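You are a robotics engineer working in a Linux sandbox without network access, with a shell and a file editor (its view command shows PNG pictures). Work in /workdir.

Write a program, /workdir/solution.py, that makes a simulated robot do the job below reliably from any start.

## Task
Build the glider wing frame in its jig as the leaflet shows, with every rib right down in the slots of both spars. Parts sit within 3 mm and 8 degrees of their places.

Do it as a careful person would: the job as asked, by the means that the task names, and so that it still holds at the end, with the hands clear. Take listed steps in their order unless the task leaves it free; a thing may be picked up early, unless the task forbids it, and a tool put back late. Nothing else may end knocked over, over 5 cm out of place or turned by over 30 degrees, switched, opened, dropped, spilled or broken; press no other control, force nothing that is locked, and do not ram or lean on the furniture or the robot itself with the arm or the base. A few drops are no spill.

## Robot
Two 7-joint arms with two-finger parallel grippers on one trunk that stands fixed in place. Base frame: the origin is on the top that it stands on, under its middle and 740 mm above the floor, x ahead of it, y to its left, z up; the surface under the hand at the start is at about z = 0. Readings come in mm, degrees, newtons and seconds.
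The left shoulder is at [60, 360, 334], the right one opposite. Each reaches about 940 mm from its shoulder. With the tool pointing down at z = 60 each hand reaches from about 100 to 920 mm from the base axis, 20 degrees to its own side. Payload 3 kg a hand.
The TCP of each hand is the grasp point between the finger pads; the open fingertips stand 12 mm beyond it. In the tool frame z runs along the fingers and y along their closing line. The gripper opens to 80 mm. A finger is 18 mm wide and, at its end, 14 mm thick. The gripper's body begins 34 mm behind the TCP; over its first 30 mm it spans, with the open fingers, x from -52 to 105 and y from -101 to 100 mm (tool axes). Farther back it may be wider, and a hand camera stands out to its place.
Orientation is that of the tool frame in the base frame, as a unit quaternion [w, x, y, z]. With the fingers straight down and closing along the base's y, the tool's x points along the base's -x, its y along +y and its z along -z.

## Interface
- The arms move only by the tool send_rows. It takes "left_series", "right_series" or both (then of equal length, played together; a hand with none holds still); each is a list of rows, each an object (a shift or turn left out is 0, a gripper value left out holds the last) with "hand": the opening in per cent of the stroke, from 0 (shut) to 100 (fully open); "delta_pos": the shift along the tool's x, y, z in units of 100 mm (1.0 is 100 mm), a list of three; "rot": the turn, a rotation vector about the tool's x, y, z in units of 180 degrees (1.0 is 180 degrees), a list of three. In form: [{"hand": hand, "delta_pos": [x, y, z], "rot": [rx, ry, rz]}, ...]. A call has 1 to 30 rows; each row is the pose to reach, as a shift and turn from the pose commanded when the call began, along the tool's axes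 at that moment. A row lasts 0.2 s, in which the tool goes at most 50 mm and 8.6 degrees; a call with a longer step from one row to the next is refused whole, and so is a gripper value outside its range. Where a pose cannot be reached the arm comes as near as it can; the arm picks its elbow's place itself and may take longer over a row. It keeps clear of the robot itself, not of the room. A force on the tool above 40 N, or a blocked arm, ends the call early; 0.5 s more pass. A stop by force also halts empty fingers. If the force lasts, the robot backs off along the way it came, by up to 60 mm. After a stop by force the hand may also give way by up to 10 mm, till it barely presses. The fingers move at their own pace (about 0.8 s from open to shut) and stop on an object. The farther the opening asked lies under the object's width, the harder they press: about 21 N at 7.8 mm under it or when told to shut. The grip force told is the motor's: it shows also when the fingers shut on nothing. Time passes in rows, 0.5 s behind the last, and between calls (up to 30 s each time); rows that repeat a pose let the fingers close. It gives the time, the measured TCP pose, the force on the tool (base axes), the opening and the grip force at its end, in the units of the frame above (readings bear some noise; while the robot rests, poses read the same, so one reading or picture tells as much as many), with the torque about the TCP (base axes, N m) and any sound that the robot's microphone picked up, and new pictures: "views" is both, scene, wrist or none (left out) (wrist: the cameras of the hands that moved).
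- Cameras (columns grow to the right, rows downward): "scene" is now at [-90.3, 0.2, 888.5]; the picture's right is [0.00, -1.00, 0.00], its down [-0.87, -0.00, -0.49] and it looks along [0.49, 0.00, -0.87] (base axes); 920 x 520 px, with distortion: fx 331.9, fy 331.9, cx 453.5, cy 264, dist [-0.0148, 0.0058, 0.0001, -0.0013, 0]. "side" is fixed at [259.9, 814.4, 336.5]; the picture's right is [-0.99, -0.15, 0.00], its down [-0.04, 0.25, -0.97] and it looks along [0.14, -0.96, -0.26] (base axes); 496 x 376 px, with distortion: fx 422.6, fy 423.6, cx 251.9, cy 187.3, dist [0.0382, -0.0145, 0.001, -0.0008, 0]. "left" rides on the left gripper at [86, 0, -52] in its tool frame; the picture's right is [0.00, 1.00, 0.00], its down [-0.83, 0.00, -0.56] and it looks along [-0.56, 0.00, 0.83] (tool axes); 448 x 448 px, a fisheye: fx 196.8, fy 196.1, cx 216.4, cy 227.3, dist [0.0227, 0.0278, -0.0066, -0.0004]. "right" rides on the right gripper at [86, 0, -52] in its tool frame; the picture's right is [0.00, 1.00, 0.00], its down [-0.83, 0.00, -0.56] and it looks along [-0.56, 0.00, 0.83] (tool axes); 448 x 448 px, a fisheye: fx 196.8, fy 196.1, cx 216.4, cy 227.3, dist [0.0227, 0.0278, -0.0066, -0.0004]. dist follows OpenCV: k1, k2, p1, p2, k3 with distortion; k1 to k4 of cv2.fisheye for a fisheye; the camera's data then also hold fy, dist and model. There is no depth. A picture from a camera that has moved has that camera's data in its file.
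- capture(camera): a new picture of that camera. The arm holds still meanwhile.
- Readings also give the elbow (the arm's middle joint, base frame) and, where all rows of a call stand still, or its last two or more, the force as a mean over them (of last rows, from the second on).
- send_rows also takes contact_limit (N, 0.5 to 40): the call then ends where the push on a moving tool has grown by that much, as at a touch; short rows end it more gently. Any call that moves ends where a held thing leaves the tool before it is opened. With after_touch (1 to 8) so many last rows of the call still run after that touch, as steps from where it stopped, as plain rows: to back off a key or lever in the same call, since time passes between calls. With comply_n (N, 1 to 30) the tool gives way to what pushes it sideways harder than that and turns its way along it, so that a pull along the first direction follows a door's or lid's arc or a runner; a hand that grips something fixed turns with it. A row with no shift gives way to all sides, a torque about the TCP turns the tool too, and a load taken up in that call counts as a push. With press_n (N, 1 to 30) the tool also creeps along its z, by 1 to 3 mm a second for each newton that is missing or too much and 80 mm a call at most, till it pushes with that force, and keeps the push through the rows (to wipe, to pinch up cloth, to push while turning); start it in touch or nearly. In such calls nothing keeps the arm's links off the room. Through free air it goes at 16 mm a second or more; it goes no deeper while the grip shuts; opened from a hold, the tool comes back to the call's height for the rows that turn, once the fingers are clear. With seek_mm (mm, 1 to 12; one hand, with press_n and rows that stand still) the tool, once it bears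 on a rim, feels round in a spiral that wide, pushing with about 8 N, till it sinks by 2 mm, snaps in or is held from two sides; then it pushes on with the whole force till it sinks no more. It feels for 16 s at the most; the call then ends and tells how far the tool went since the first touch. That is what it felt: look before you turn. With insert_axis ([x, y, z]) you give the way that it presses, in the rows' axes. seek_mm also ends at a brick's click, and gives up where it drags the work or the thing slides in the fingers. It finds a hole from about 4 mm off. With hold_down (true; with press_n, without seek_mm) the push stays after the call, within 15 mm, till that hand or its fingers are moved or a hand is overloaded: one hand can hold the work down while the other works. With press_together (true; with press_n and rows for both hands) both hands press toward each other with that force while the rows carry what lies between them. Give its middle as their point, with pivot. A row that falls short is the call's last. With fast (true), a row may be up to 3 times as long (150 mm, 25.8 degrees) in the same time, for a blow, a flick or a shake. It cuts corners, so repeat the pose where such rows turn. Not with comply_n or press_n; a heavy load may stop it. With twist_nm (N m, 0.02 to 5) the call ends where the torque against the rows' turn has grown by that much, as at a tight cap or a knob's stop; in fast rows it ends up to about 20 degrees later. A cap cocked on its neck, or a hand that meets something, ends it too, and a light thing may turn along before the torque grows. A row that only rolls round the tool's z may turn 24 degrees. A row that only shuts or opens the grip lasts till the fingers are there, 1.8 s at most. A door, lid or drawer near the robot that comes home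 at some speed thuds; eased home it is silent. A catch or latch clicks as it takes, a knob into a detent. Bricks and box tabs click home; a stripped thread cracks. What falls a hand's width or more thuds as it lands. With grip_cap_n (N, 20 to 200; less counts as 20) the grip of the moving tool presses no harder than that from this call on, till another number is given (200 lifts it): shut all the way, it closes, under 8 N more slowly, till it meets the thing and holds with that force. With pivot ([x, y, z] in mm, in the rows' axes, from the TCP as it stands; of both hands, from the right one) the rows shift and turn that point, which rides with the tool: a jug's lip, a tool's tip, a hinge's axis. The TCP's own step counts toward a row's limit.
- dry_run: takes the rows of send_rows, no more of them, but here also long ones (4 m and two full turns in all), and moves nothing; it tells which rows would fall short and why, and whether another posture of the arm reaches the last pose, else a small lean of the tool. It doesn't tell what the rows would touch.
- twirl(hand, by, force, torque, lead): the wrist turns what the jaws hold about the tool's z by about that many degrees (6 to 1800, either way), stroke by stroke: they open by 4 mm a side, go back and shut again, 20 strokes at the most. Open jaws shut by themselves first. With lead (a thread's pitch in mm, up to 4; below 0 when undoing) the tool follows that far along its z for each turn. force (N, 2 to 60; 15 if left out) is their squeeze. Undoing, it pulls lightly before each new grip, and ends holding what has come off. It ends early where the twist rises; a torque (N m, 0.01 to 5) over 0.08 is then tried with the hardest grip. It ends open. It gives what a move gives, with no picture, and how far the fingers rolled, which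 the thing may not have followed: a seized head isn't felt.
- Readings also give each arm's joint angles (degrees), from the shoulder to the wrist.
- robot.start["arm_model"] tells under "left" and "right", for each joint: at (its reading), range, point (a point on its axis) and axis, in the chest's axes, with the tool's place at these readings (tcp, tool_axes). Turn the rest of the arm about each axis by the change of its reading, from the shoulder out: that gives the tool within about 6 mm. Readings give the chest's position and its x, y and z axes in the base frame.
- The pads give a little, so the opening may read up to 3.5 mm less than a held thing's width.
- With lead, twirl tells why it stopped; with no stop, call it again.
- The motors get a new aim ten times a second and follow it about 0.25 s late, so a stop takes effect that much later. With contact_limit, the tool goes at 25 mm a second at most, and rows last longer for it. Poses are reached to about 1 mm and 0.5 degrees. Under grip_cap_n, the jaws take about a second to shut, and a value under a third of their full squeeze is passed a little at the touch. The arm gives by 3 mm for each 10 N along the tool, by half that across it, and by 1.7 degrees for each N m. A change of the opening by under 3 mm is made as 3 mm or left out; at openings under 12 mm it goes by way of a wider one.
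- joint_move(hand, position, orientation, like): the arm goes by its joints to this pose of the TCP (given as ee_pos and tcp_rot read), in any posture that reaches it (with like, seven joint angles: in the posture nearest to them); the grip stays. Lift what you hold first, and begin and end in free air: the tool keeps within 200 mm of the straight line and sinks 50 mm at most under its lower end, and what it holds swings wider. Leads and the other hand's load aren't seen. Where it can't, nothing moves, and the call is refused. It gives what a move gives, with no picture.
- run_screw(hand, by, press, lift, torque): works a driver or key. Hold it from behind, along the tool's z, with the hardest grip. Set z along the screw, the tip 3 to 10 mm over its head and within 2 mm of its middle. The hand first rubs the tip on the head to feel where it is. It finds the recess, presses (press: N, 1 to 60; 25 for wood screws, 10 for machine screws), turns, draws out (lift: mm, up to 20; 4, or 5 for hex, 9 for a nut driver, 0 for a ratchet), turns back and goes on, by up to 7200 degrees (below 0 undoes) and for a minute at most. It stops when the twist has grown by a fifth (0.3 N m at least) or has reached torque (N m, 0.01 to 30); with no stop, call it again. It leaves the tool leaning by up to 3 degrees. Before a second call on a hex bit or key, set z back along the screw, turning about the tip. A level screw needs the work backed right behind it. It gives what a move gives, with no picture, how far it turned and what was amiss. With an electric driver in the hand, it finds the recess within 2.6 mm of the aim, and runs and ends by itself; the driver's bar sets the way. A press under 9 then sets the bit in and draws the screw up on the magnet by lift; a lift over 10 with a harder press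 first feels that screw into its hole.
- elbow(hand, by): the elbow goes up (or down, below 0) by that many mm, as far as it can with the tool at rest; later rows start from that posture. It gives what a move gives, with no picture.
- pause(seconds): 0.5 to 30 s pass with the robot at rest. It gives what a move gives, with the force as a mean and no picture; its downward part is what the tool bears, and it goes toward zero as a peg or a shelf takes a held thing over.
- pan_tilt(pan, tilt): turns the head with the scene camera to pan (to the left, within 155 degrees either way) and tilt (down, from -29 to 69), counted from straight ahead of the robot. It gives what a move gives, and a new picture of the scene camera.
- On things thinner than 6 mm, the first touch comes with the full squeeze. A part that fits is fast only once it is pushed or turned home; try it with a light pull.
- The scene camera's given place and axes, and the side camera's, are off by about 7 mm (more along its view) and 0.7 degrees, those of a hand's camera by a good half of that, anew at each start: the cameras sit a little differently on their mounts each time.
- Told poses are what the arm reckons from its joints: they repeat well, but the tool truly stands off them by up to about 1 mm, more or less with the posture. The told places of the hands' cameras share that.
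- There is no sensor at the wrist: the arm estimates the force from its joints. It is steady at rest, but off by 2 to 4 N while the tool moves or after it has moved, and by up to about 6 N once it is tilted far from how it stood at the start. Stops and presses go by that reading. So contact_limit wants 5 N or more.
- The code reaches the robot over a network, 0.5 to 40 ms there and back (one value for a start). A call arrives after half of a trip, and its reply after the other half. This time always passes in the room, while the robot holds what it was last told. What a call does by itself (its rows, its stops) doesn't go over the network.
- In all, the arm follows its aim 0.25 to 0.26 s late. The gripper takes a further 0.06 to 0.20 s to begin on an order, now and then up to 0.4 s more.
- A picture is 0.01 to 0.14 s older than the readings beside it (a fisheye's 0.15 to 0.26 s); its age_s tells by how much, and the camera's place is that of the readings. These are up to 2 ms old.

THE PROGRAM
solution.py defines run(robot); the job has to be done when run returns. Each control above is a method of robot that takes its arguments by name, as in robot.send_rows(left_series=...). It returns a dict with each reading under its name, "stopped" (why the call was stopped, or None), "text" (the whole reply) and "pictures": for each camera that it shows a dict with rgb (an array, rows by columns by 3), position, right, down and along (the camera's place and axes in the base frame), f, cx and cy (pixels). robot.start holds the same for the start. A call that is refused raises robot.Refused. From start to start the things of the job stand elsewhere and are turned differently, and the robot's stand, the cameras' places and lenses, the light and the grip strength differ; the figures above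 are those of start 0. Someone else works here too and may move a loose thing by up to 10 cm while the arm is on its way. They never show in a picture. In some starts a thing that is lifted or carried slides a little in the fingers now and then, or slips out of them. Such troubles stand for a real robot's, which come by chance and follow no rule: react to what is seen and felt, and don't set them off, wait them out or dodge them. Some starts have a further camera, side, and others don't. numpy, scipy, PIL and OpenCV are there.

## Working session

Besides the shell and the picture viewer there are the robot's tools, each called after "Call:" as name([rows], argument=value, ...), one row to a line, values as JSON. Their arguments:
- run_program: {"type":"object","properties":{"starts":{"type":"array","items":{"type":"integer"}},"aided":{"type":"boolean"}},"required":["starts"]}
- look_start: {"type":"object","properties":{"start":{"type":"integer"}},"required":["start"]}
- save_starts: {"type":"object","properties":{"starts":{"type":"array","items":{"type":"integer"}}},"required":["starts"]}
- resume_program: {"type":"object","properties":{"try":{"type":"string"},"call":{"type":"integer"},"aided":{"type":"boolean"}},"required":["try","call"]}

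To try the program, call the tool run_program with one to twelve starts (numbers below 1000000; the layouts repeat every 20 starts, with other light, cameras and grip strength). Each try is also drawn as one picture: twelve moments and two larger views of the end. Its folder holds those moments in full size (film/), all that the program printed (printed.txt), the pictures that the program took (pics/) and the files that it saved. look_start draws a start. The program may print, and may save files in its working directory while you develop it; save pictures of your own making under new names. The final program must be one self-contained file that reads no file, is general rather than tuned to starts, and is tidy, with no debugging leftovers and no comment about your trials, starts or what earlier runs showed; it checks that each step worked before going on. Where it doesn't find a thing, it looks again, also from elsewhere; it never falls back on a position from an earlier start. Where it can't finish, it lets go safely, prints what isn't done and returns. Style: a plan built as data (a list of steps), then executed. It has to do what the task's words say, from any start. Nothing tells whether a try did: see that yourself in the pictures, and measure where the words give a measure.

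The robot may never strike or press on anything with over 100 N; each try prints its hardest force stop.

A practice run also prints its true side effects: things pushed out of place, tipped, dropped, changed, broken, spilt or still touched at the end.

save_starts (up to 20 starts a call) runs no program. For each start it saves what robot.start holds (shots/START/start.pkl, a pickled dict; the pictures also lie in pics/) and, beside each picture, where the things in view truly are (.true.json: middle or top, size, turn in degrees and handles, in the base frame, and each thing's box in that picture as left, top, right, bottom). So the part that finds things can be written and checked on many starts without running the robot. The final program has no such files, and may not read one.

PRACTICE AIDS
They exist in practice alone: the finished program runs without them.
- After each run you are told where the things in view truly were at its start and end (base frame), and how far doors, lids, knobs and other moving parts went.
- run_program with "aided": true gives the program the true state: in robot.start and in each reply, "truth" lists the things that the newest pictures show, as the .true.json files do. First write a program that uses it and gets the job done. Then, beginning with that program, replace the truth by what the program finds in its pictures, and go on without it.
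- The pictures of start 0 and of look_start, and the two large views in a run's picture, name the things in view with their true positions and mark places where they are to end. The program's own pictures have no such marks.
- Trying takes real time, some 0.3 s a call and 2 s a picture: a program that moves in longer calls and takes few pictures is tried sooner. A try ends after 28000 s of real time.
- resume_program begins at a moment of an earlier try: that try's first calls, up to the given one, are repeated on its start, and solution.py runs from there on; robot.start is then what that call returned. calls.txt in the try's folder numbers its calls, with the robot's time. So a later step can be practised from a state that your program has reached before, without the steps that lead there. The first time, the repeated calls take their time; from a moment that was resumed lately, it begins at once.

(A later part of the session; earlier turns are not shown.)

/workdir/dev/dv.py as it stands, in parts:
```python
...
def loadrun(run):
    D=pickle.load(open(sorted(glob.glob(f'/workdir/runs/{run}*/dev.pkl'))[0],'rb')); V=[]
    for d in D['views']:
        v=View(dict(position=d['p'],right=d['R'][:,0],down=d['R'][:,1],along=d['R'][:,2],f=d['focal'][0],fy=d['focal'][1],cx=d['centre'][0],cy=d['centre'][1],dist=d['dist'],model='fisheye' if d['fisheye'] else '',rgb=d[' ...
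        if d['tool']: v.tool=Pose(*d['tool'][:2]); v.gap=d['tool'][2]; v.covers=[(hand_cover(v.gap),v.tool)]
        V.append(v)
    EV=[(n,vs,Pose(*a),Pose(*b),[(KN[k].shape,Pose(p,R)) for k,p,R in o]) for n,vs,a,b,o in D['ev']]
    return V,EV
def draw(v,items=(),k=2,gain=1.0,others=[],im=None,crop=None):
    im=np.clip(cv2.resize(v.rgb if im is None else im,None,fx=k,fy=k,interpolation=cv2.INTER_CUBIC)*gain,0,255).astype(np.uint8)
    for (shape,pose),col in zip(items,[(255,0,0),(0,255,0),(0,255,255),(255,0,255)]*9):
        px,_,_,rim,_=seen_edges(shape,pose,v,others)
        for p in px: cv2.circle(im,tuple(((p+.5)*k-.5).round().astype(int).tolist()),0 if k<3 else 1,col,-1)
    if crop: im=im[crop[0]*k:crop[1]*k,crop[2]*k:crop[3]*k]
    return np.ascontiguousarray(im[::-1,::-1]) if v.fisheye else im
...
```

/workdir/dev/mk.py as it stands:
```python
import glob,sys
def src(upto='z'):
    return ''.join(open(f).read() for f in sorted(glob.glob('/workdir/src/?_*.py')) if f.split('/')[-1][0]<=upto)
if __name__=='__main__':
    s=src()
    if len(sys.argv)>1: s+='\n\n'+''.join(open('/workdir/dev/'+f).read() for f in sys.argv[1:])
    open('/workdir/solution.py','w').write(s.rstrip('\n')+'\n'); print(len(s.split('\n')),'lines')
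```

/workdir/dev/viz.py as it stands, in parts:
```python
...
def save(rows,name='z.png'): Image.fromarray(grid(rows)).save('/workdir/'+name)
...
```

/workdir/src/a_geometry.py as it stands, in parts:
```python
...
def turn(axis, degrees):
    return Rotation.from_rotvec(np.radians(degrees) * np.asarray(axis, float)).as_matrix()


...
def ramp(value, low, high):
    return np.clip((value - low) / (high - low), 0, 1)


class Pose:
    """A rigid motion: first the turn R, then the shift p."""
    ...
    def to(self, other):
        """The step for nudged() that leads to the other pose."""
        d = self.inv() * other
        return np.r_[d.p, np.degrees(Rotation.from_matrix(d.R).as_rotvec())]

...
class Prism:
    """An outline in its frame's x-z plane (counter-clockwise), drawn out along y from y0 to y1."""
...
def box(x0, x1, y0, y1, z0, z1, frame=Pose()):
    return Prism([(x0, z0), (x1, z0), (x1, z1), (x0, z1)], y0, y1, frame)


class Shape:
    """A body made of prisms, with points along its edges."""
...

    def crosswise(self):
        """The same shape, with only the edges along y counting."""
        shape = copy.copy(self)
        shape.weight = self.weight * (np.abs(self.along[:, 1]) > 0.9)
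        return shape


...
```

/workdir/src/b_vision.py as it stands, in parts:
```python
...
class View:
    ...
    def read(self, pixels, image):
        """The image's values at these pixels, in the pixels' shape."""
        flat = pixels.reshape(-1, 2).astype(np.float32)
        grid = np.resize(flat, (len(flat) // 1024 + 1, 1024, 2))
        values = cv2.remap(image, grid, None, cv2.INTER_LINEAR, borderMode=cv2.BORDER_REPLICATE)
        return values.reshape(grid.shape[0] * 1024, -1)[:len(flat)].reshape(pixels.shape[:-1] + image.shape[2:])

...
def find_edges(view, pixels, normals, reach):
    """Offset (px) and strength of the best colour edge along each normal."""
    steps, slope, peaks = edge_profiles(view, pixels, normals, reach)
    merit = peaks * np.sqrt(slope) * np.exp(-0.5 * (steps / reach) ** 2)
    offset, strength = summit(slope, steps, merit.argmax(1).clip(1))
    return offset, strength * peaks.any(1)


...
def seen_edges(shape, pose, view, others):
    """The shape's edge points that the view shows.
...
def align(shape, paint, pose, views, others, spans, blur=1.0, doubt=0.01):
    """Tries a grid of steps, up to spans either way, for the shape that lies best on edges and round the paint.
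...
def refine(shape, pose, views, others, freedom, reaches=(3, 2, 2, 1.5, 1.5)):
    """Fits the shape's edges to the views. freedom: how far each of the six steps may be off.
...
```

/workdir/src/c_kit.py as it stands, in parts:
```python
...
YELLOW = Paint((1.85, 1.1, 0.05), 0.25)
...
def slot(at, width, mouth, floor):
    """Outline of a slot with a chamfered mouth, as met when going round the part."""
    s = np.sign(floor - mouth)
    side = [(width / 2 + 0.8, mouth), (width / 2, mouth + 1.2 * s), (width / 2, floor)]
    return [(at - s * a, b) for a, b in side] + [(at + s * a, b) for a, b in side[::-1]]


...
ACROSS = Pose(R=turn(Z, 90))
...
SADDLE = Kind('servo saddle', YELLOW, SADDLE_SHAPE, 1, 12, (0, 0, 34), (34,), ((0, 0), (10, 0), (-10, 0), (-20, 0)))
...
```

View /workdir/z.png

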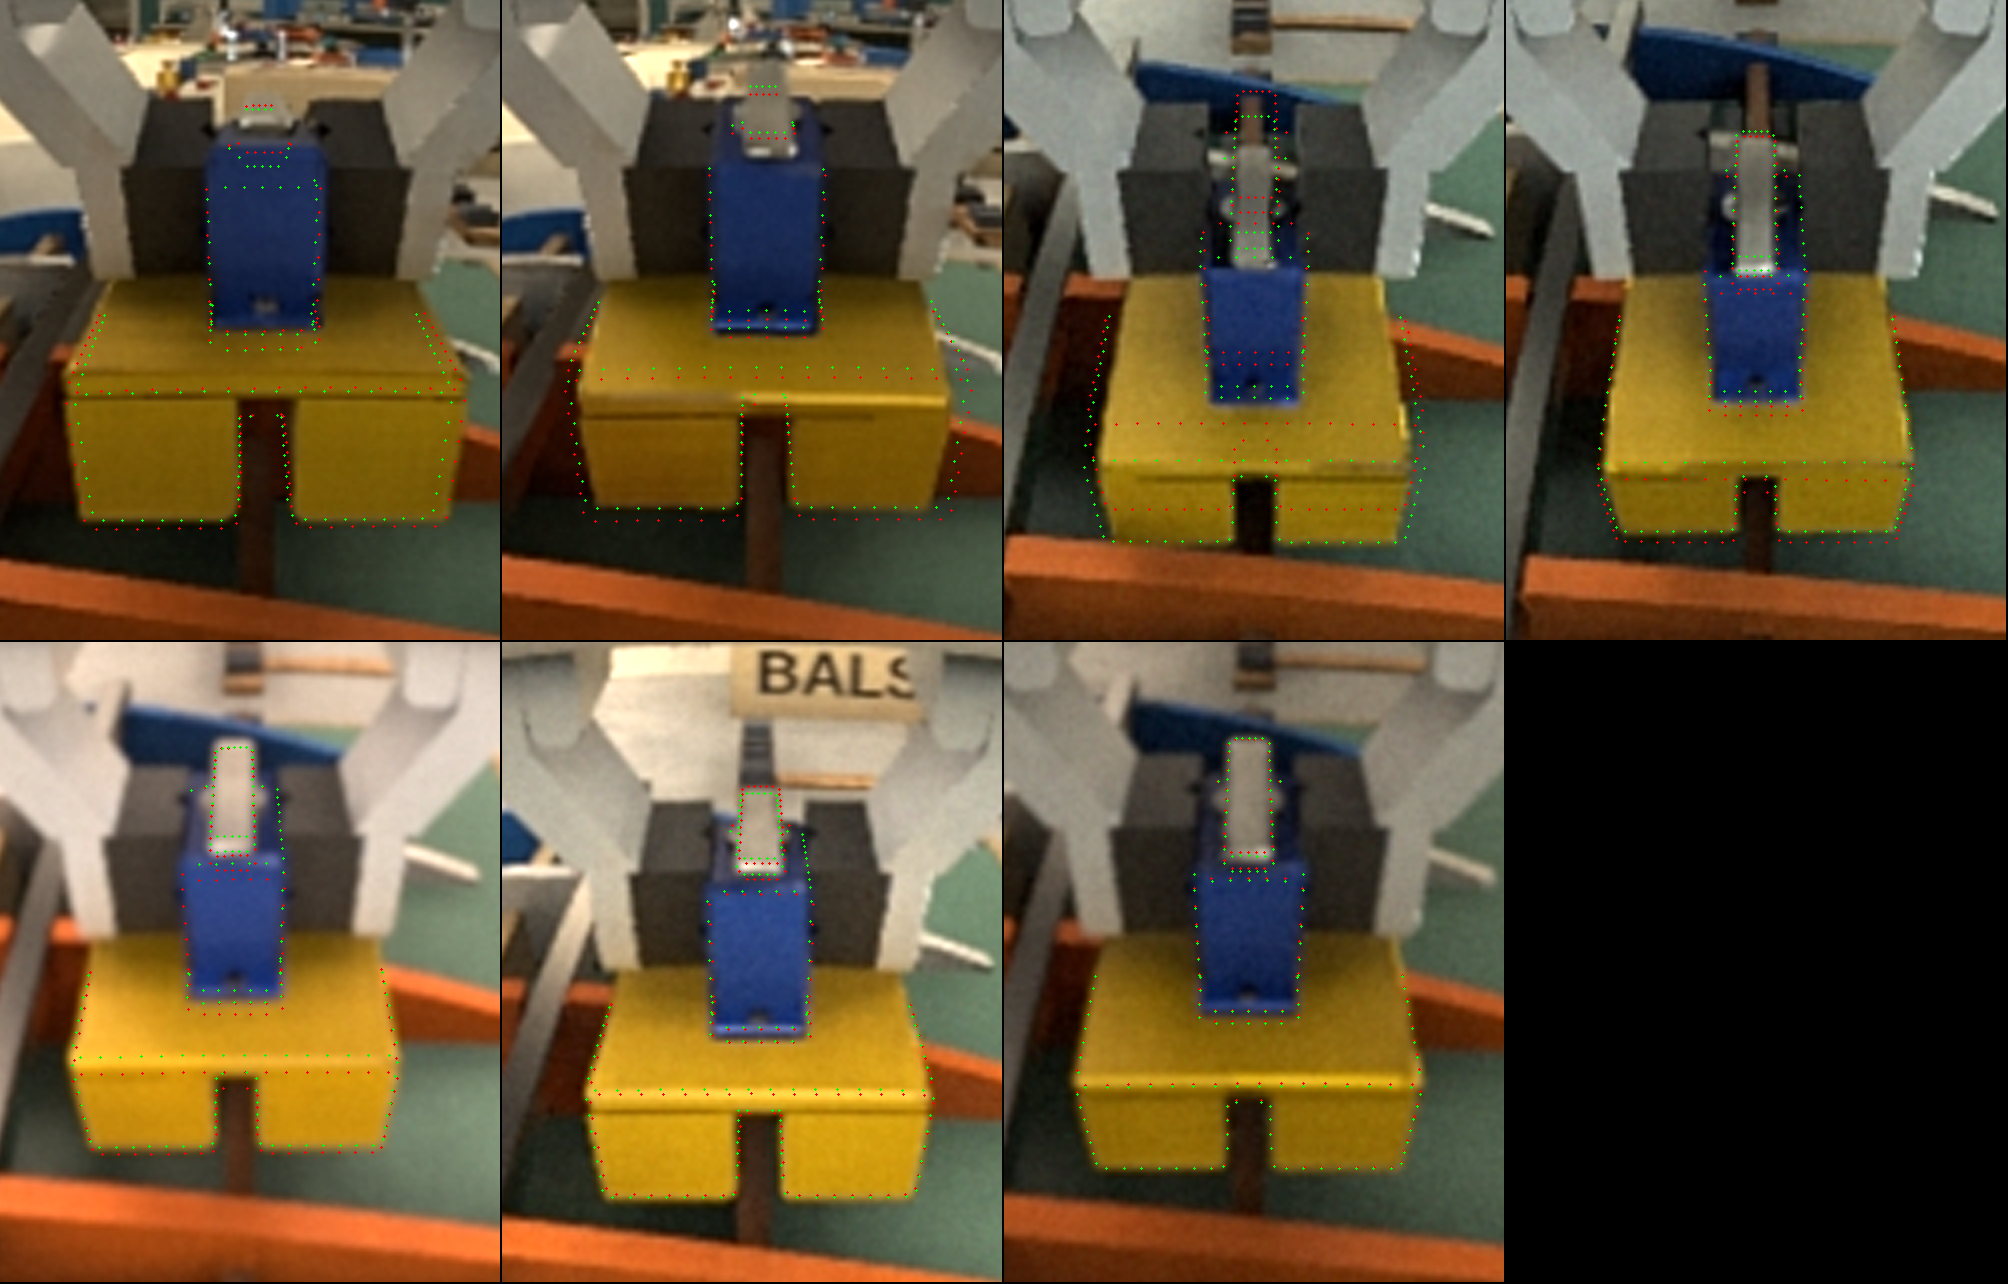

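```bash
cd /workdir/dev; grep -h -A3 "home \[31.*89\|home \[31.*-9\|home \[31.* 90" ../runs/03[56]*/log.txt | grep press | cut -c1-200 | tail -22; cat > t9.py <<'EOF'
from dv import *
ims=[]
for run in ('036_start19','036_start12','036_start14','035_start0','035_start8'):
    V,EV=loadrun(run)
    for i,(n,vs,a,b,o) in enumerate(EV):
        if n=='servo saddle' and i+1<len(EV) and EV[i+1][1]==vs and EV[i-1][1]!=vs and V[vs[0]].gap<14:
            v=V[vs[0]]; k=SADDLE; R=[]
            for x in (-6,-3,0,3,6):
              for z in (-4,-2,0,2,4):
                for t in (-12,-8,-4,0,4,8,12):
                    q,sh=refine(k.shape,a*Pose((x,0,z+17))*Pose(R=turn(Y,t))*Pose((0,0,-17)),[v],o,(2,.4,2,.5,3,.3),(3,2,1.5))
                    R.append((sh,a.to(q)[::2].round(1),q))
            R.sort(key=lambda r:-r[0])
            p=align(k.shape,k.paint,a,[v],[(k.shape,a)],(9,0,6,0,12,0),1.5,doubt=0.1)
            p=align(k.shape,k.paint,p,[v],[(k.shape,p)],(3,0,2,0,4,0),doubt=0.01)
            q,sh=refine(k.shape,p,[v],o,(1,.4,.7,.5,1,.3))
            print(run,[('%.2f'%r[0],r[1].tolist()) for r in R[:25:6]],'| align',a.to(q)[::2].round(1),'%.2f'%sh)
            ims.append(draw(v,[(k.shape,R[0][2]),(k.shape,q)],k=4,crop=(200,360,155,280),gain=1.5))
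save([ims[:4],ims[4:]])
EOF
python t9.py
```

```text
  83.3     press 316,-54 -> 0.1 | 11.4/0 8.5/-0 5.7/0 3.4/0 0.4/2 0.1/10 0.1/13 0.8/-1 | xy [ 0.21 -0.06]
 863.1     press 317,-56 -> -1.1 | 25.3/-1 22.0/0 18.3/0 15.8/0 12.2/-0 9.6/0 6.7/0 4.2/-1 1.0/0 0.5/8 -0.6/12 -1.1/17 -1.1/23 -0.4/-1 | xy [0.6  1.23]
  82.7     press 317,-55 -> 0.2 | 10.8/0 7.8/0 4.9/1 1.7/1 0.2/4 0.2/12 0.2/17 0.3/1 | xy [-0.   -0.23]
  82.1     press 317,-55 -> 0.1 | 10.4/-0 7.8/0 4.4/-0 2.4/0 0.2/5 0.2/10 0.1/13 0.1/0 | xy [ 0.2  -0.54]
 954.9     press 317,-51 -> 2.5 | 24.6/0 21.5/-1 18.7/0 15.6/1 12.7/1 9.8/2 6.5/1 5.1/4 4.9/13 2.8/15 2.5/22 3.1/-0 | xy [ 0.72 -0.43]
 959.2     press 315,-51 -> 2.0 | 2.5/6 2.2/16 2.0/22 2.3/1 | xy [ 1.22 -0.13]
 963.6     press 318,-51 -> 2.3 | 2.5/8 2.3/17 2.3/24 2.9/-1 | xy [-0.38 -0.22]
1001.2     press 317,-56 -> -1.0 | 24.9/-0 22.2/-0 19.7/-1 16.2/0 13.5/1 10.8/1 7.3/-0 3.9/-1 1.4/-1 0.1/6 -1.0/10 -1.0/18 -1.0/21 -0.5/-1 | xy [0.33 1.32]
  84.1     press 316,-56 -> 0.3 | 10.7/0 7.8/0 5.3/0 1.4/1 0.3/3 0.3/12 0.3/14 0.8/1 | xy [ 0.12 -0.19]
1056.8     press 316,-55 -> 25.1 | 26.4/11 25.6/18 25.1/21 25.5/3 | xy [1.85 0.1 ]
1064.1     press 315,-55 -> 21.4 | 25.6/6 24.8/16 24.4/18 23.5/18 22.5/19 21.4/22 22.3/-2 | xy [ 1.95 -0.71]
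1068.4     press 318,-55 -> 21.1 | 21.6/7 21.3/18 21.1/21 21.7/-1 | xy [1.55 0.11]
1107.2     press 316,-57 -> -0.4 | 24.6/-1 21.7/-1 18.5/-0 15.4/0 12.5/1 9.4/1 6.8/1 3.5/0 1.0/-0 0.3/4 -0.1/8 -0.4/21 0.1/0 | xy [0.69 1.26]
036_start19 [('0.74', [-1.0, 1.7, -0.1]), ('0.59', [-0.4, 1.8, 0.6]), ('0.54', [-0.3, 0.4, 3.6]), ('0.52', [-1.0, -1.1, 6.6]), ('0.47', [0.5, 4.4, -4.1])] | align [-0.7  1.6 -0.2] 0.73
036_start19 [('0.68', [6.9, 2.4, -12.6]), ('0.57', [4.4, 2.7, -10.7]), ('0.48', [-1.3, -3.4, 13.1]), ('0.47', [8.1, 2.6, -9.0]), ('0.44', [-6.2, -0.2, 12.8])] | align [  7.    2.4 -12.6] 0.69
036_start12 [('0.56', [0.6, -5.0, -9.0]), ('0.48', [0.7, -4.3, -4.1]), ('0.45', [-2.0, -4.8, -0.2]), ('0.43', [9.3, -1.9, -11.8]), ('0.41', [6.9, -3.9, -0.1])] | align [ 0.6 -7.4 -3. ] 0.64
036_start12 [('0.72', [2.3, -2.1, 2.5]), ('0.64', [2.9, -2.3, 0.0]), ('0.60', [1.4, -1.9, 5.3]), ('0.54', [3.4, 2.0, -3.4]), ('0.52', [3.0, -3.0, 4.9])] | align [ 2.3 -2.5  3.1] 0.71
036_start14 [('0.77', [0.1, -0.8, 4.8]), ('0.71', [0.2, 0.6, 2.8]), ('0.63', [-1.5, -2.8, 12.6]), ('0.57', [2.0, -1.8, 3.7]), ('0.54', [1.3, 2.3, -5.7])] | align [-0.   0.3  3.3] 0.75
035_start0 [('0.81', [-0.8, -2.2, 5.2]), ('0.70', [0.2, -0.8, 1.8]), ('0.68', [0.7, 2.4, -9.1]), ('0.64', [1.2, -0.9, -2.1]), ('0.59', [1.5, 1.9, -6.1])] | align [-1.  -1.8  5. ] 0.80
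035_start8 [('0.79', [-0.2, -1.8, 4.6]), ('0.75', [-0.6, -1.2, 4.3]), ('0.65', [-1.9, -1.0, 7.8]), ('0.59', [1.6, 2.2, -5.6]), ('0.55', [0.3, 3.0, -7.9])] | align [-0.4 -1.6  4.7] 0.79
```

View /workdir/z.png

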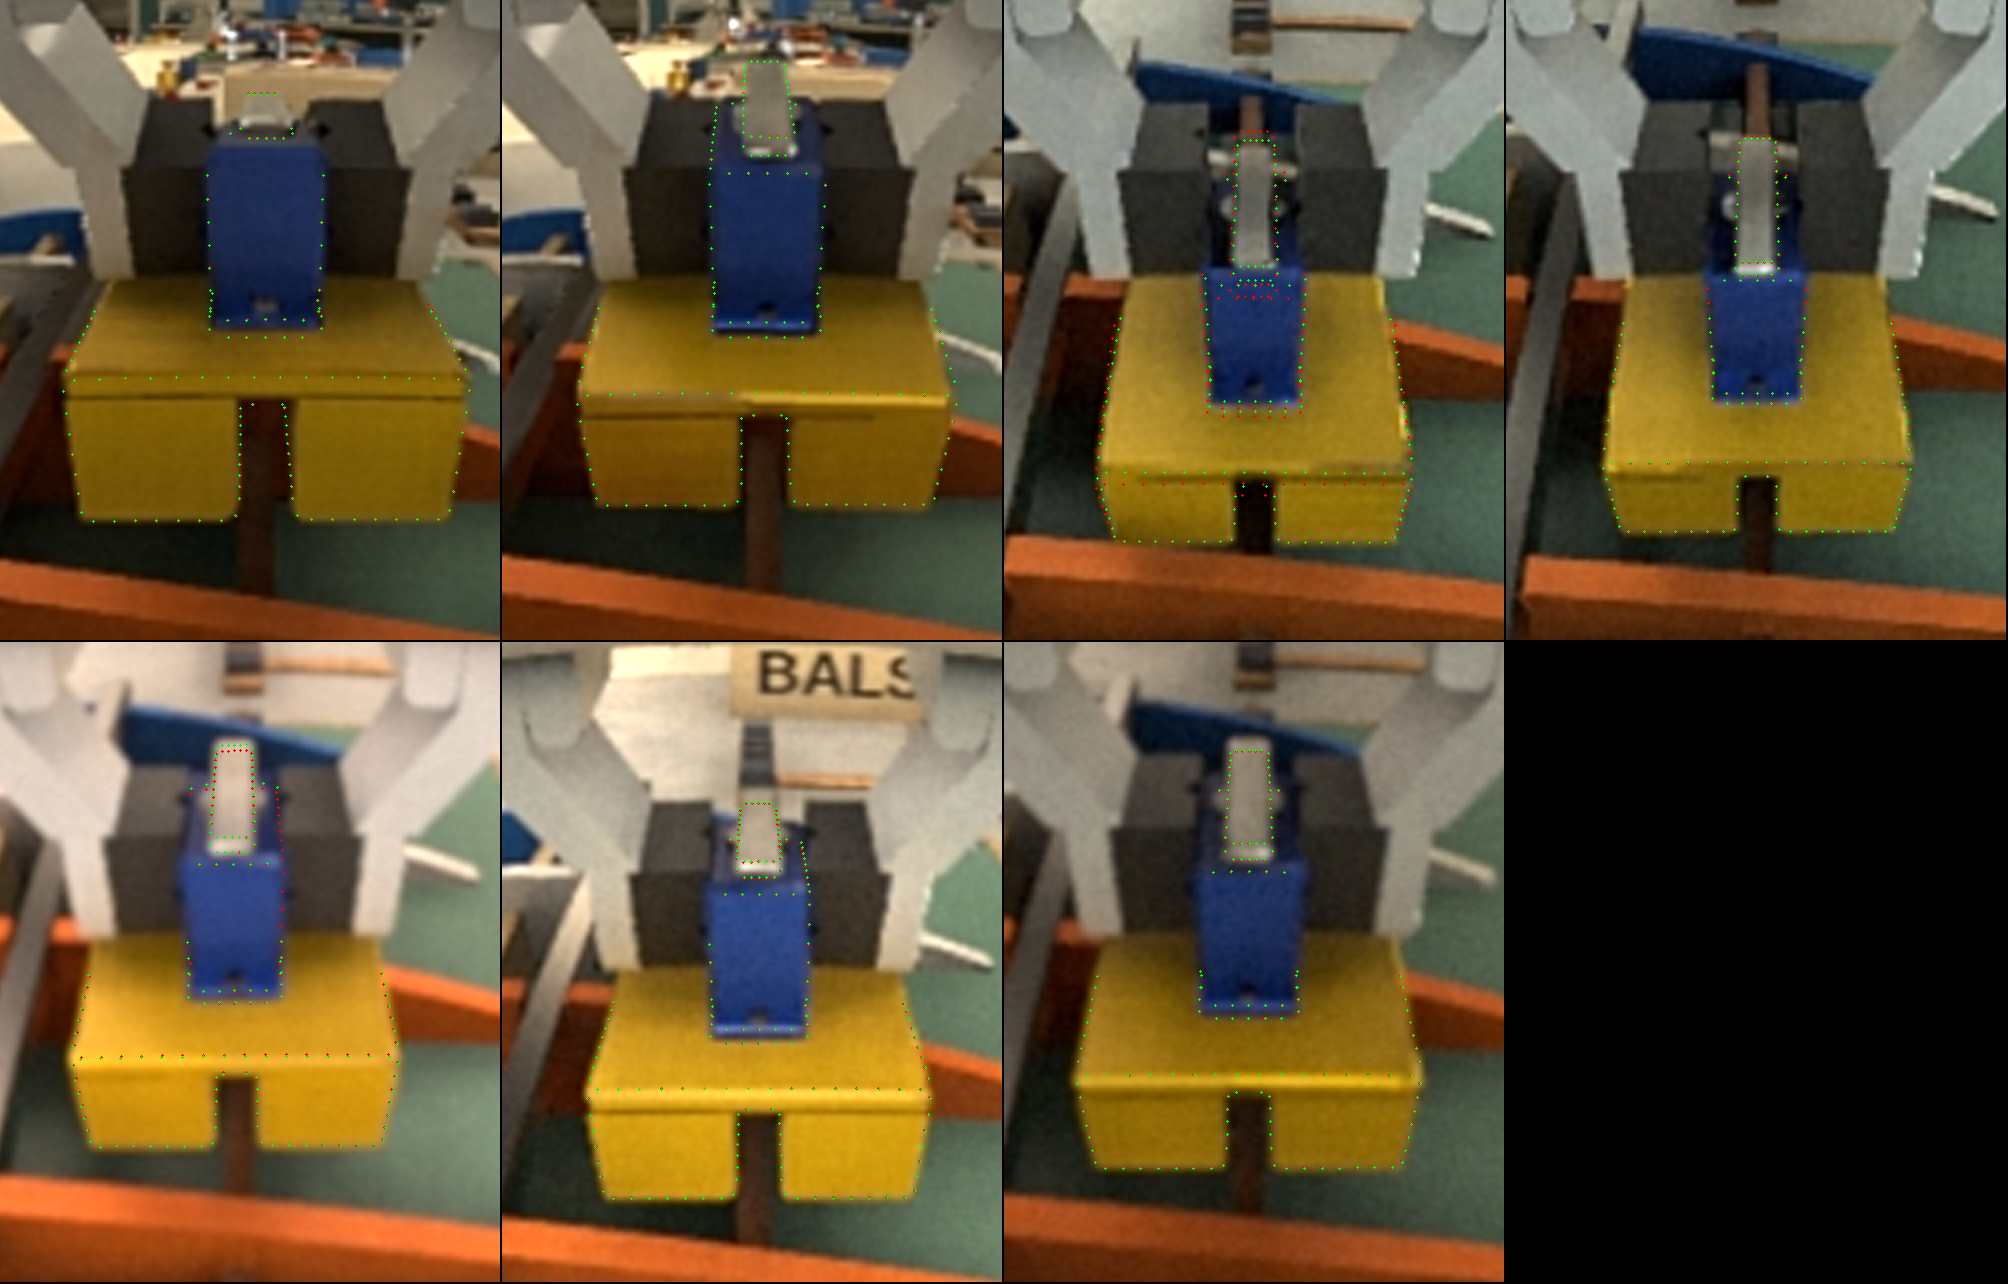

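```bash
cd /workdir; python - <<'EOF'
p='src/a_geometry.py'; s=open(p).read()
s=s.replace('''    def crosswise(self):
        """The same shape, with only the edges along y counting."""
        shape = copy.copy(self)
        shape.weight = self.weight * (np.abs(self.along[:, 1]) > 0.9)
''','''    def lengthwise(self):
        """The shape for a view along it: edges that run with the view, close to its middle, do not count."""
        shape = copy.copy(self)
        shape.weight = self.weight * ((np.abs(self.along[:, 1]) > 0.9) | (np.abs(self.points[:, 1]) > 10))
''')
open(p,'w').write(s)
EOF
cd dev; cat > t13.py <<'EOF'
from dv import *
S=[]
for run in ('036_start19','036_start14','035_start0','035_start8'):
    V,EV=loadrun(run)
    for i,(n,vs,a,b,o) in enumerate(EV):
        if n=='servo saddle' and i+1<len(EV) and EV[i+1][1]==vs and EV[i-1][1]!=vs and V[vs[0]].gap<14:
            S.append((V[vs[0]],a,o)); break
def mk(h,sl,L,W,sv,top,fl,ft,hl,h0,h1):
    return Shape(Prism([(-W, 0)] + slot(0, 5.8, 0, sl) + [(W, 0), (W, h), (-W, h)], -L, L, ACROSS), box(-sv, sv, -6, 6, h, top), box(-fl, fl, -6, 6, h, ft), box(-hl, hl, -2.5, 2.5, h0, h1))
def score(P,show=False):
    sh=mk(*P); tot=0
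    for v,a,o in S:
        p=align(sh.lengthwise(),YELLOW,a,[v],[(sh,a)],(3,0,2.5,0,0,0),doubt=0.02)
        q,s=refine(sh,p,[v],o,(1,.4,.7,.5,.3,.3))
        px,nn,_,_,w=seen_edges(sh,q,v,o); off,st=find_edges(v,px,nn,2)
        tot+=(w*np.exp(-(off/.6)**2)*ramp(st,2,8)).sum()/w.sum()
        if show:
            q2,s2=refine(sh,q,[v],o,(1,.4,1,.5,3,.3)); print(a.to(q)[::2].round(1),'%.2f'%s,a.to(q2)[::2].round(1),'%.2f'%s2)
    return tot/len(S)
P=np.array([17,14,26,20,11.5,35,16,19,14,38,40.]); best=score(P,True)
for step in (1,.5,.5,.25):
    for i in range(len(P)):
        if i in (2,3,10): continue
        for d in (step,-step):
            Q=P.copy(); Q[i]+=d; s=score(Q)
            if s>best+1e-3: P,best=Q,s; break
    print(P,best)
score(P,True)
sh=mk(*P); ims=[]
for v,a,o in S:
    p=align(sh.lengthwise(),YELLOW,a,[v],[(sh,a)],(3,0,2.5,0,0,0),doubt=0.02); q,s=refine(sh,p,[v],o,(1,.4,.7,.5,.3,.3))
    ims.append(draw(v,[(sh,q)],k=5,crop=(200,350,165,265),gain=1.5))
save([ims])
EOF
time python t13.py
```

```text
[-0.9  1.7 -0. ] 0.75 [-0.7  1.8 -0.5] 0.71
[ 0.4  0.9 -0. ] 0.64 [ 0.6  0.9 -0.5] 0.68
[ 0.2 -0.8 -0.1] 0.71 [ 0.3 -0.5 -1. ] 0.73
[-0.1 -0.1 -0.1] 0.68 [ 0.2 -0.2 -0.6] 0.74
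[17.  15.  26.  20.  10.5 35.  15.  20.  14.  38.  40. ] 0.5637928589281982
[17.  15.  26.  20.  10.  34.5 15.  20.  14.5 38.  40. ] 0.5894008881173624
[17.  15.  26.  20.   9.5 35.  15.  20.  14.5 38.  40. ] 0.592017533109308
[17.  15.  26.  20.   9.5 35.  15.  20.  14.5 38.  40. ] 0.592017533109308
[-0.8  1.7 -0. ] 0.73 [-0.7  1.8 -0.3] 0.73
[ 0.7  0.4 -0. ] 0.80 [ 0.8  0.5 -0.3] 0.79
[ 0.1 -0.7 -0. ] 0.74 [ 0.1 -0.6 -0.3] 0.76
[-0.  -0.3 -0.1] 0.81 [ 0.1 -0.3 -0.4] 0.83
real	0m18.797s
user	0m17.919s
sys	0m0.571s
```

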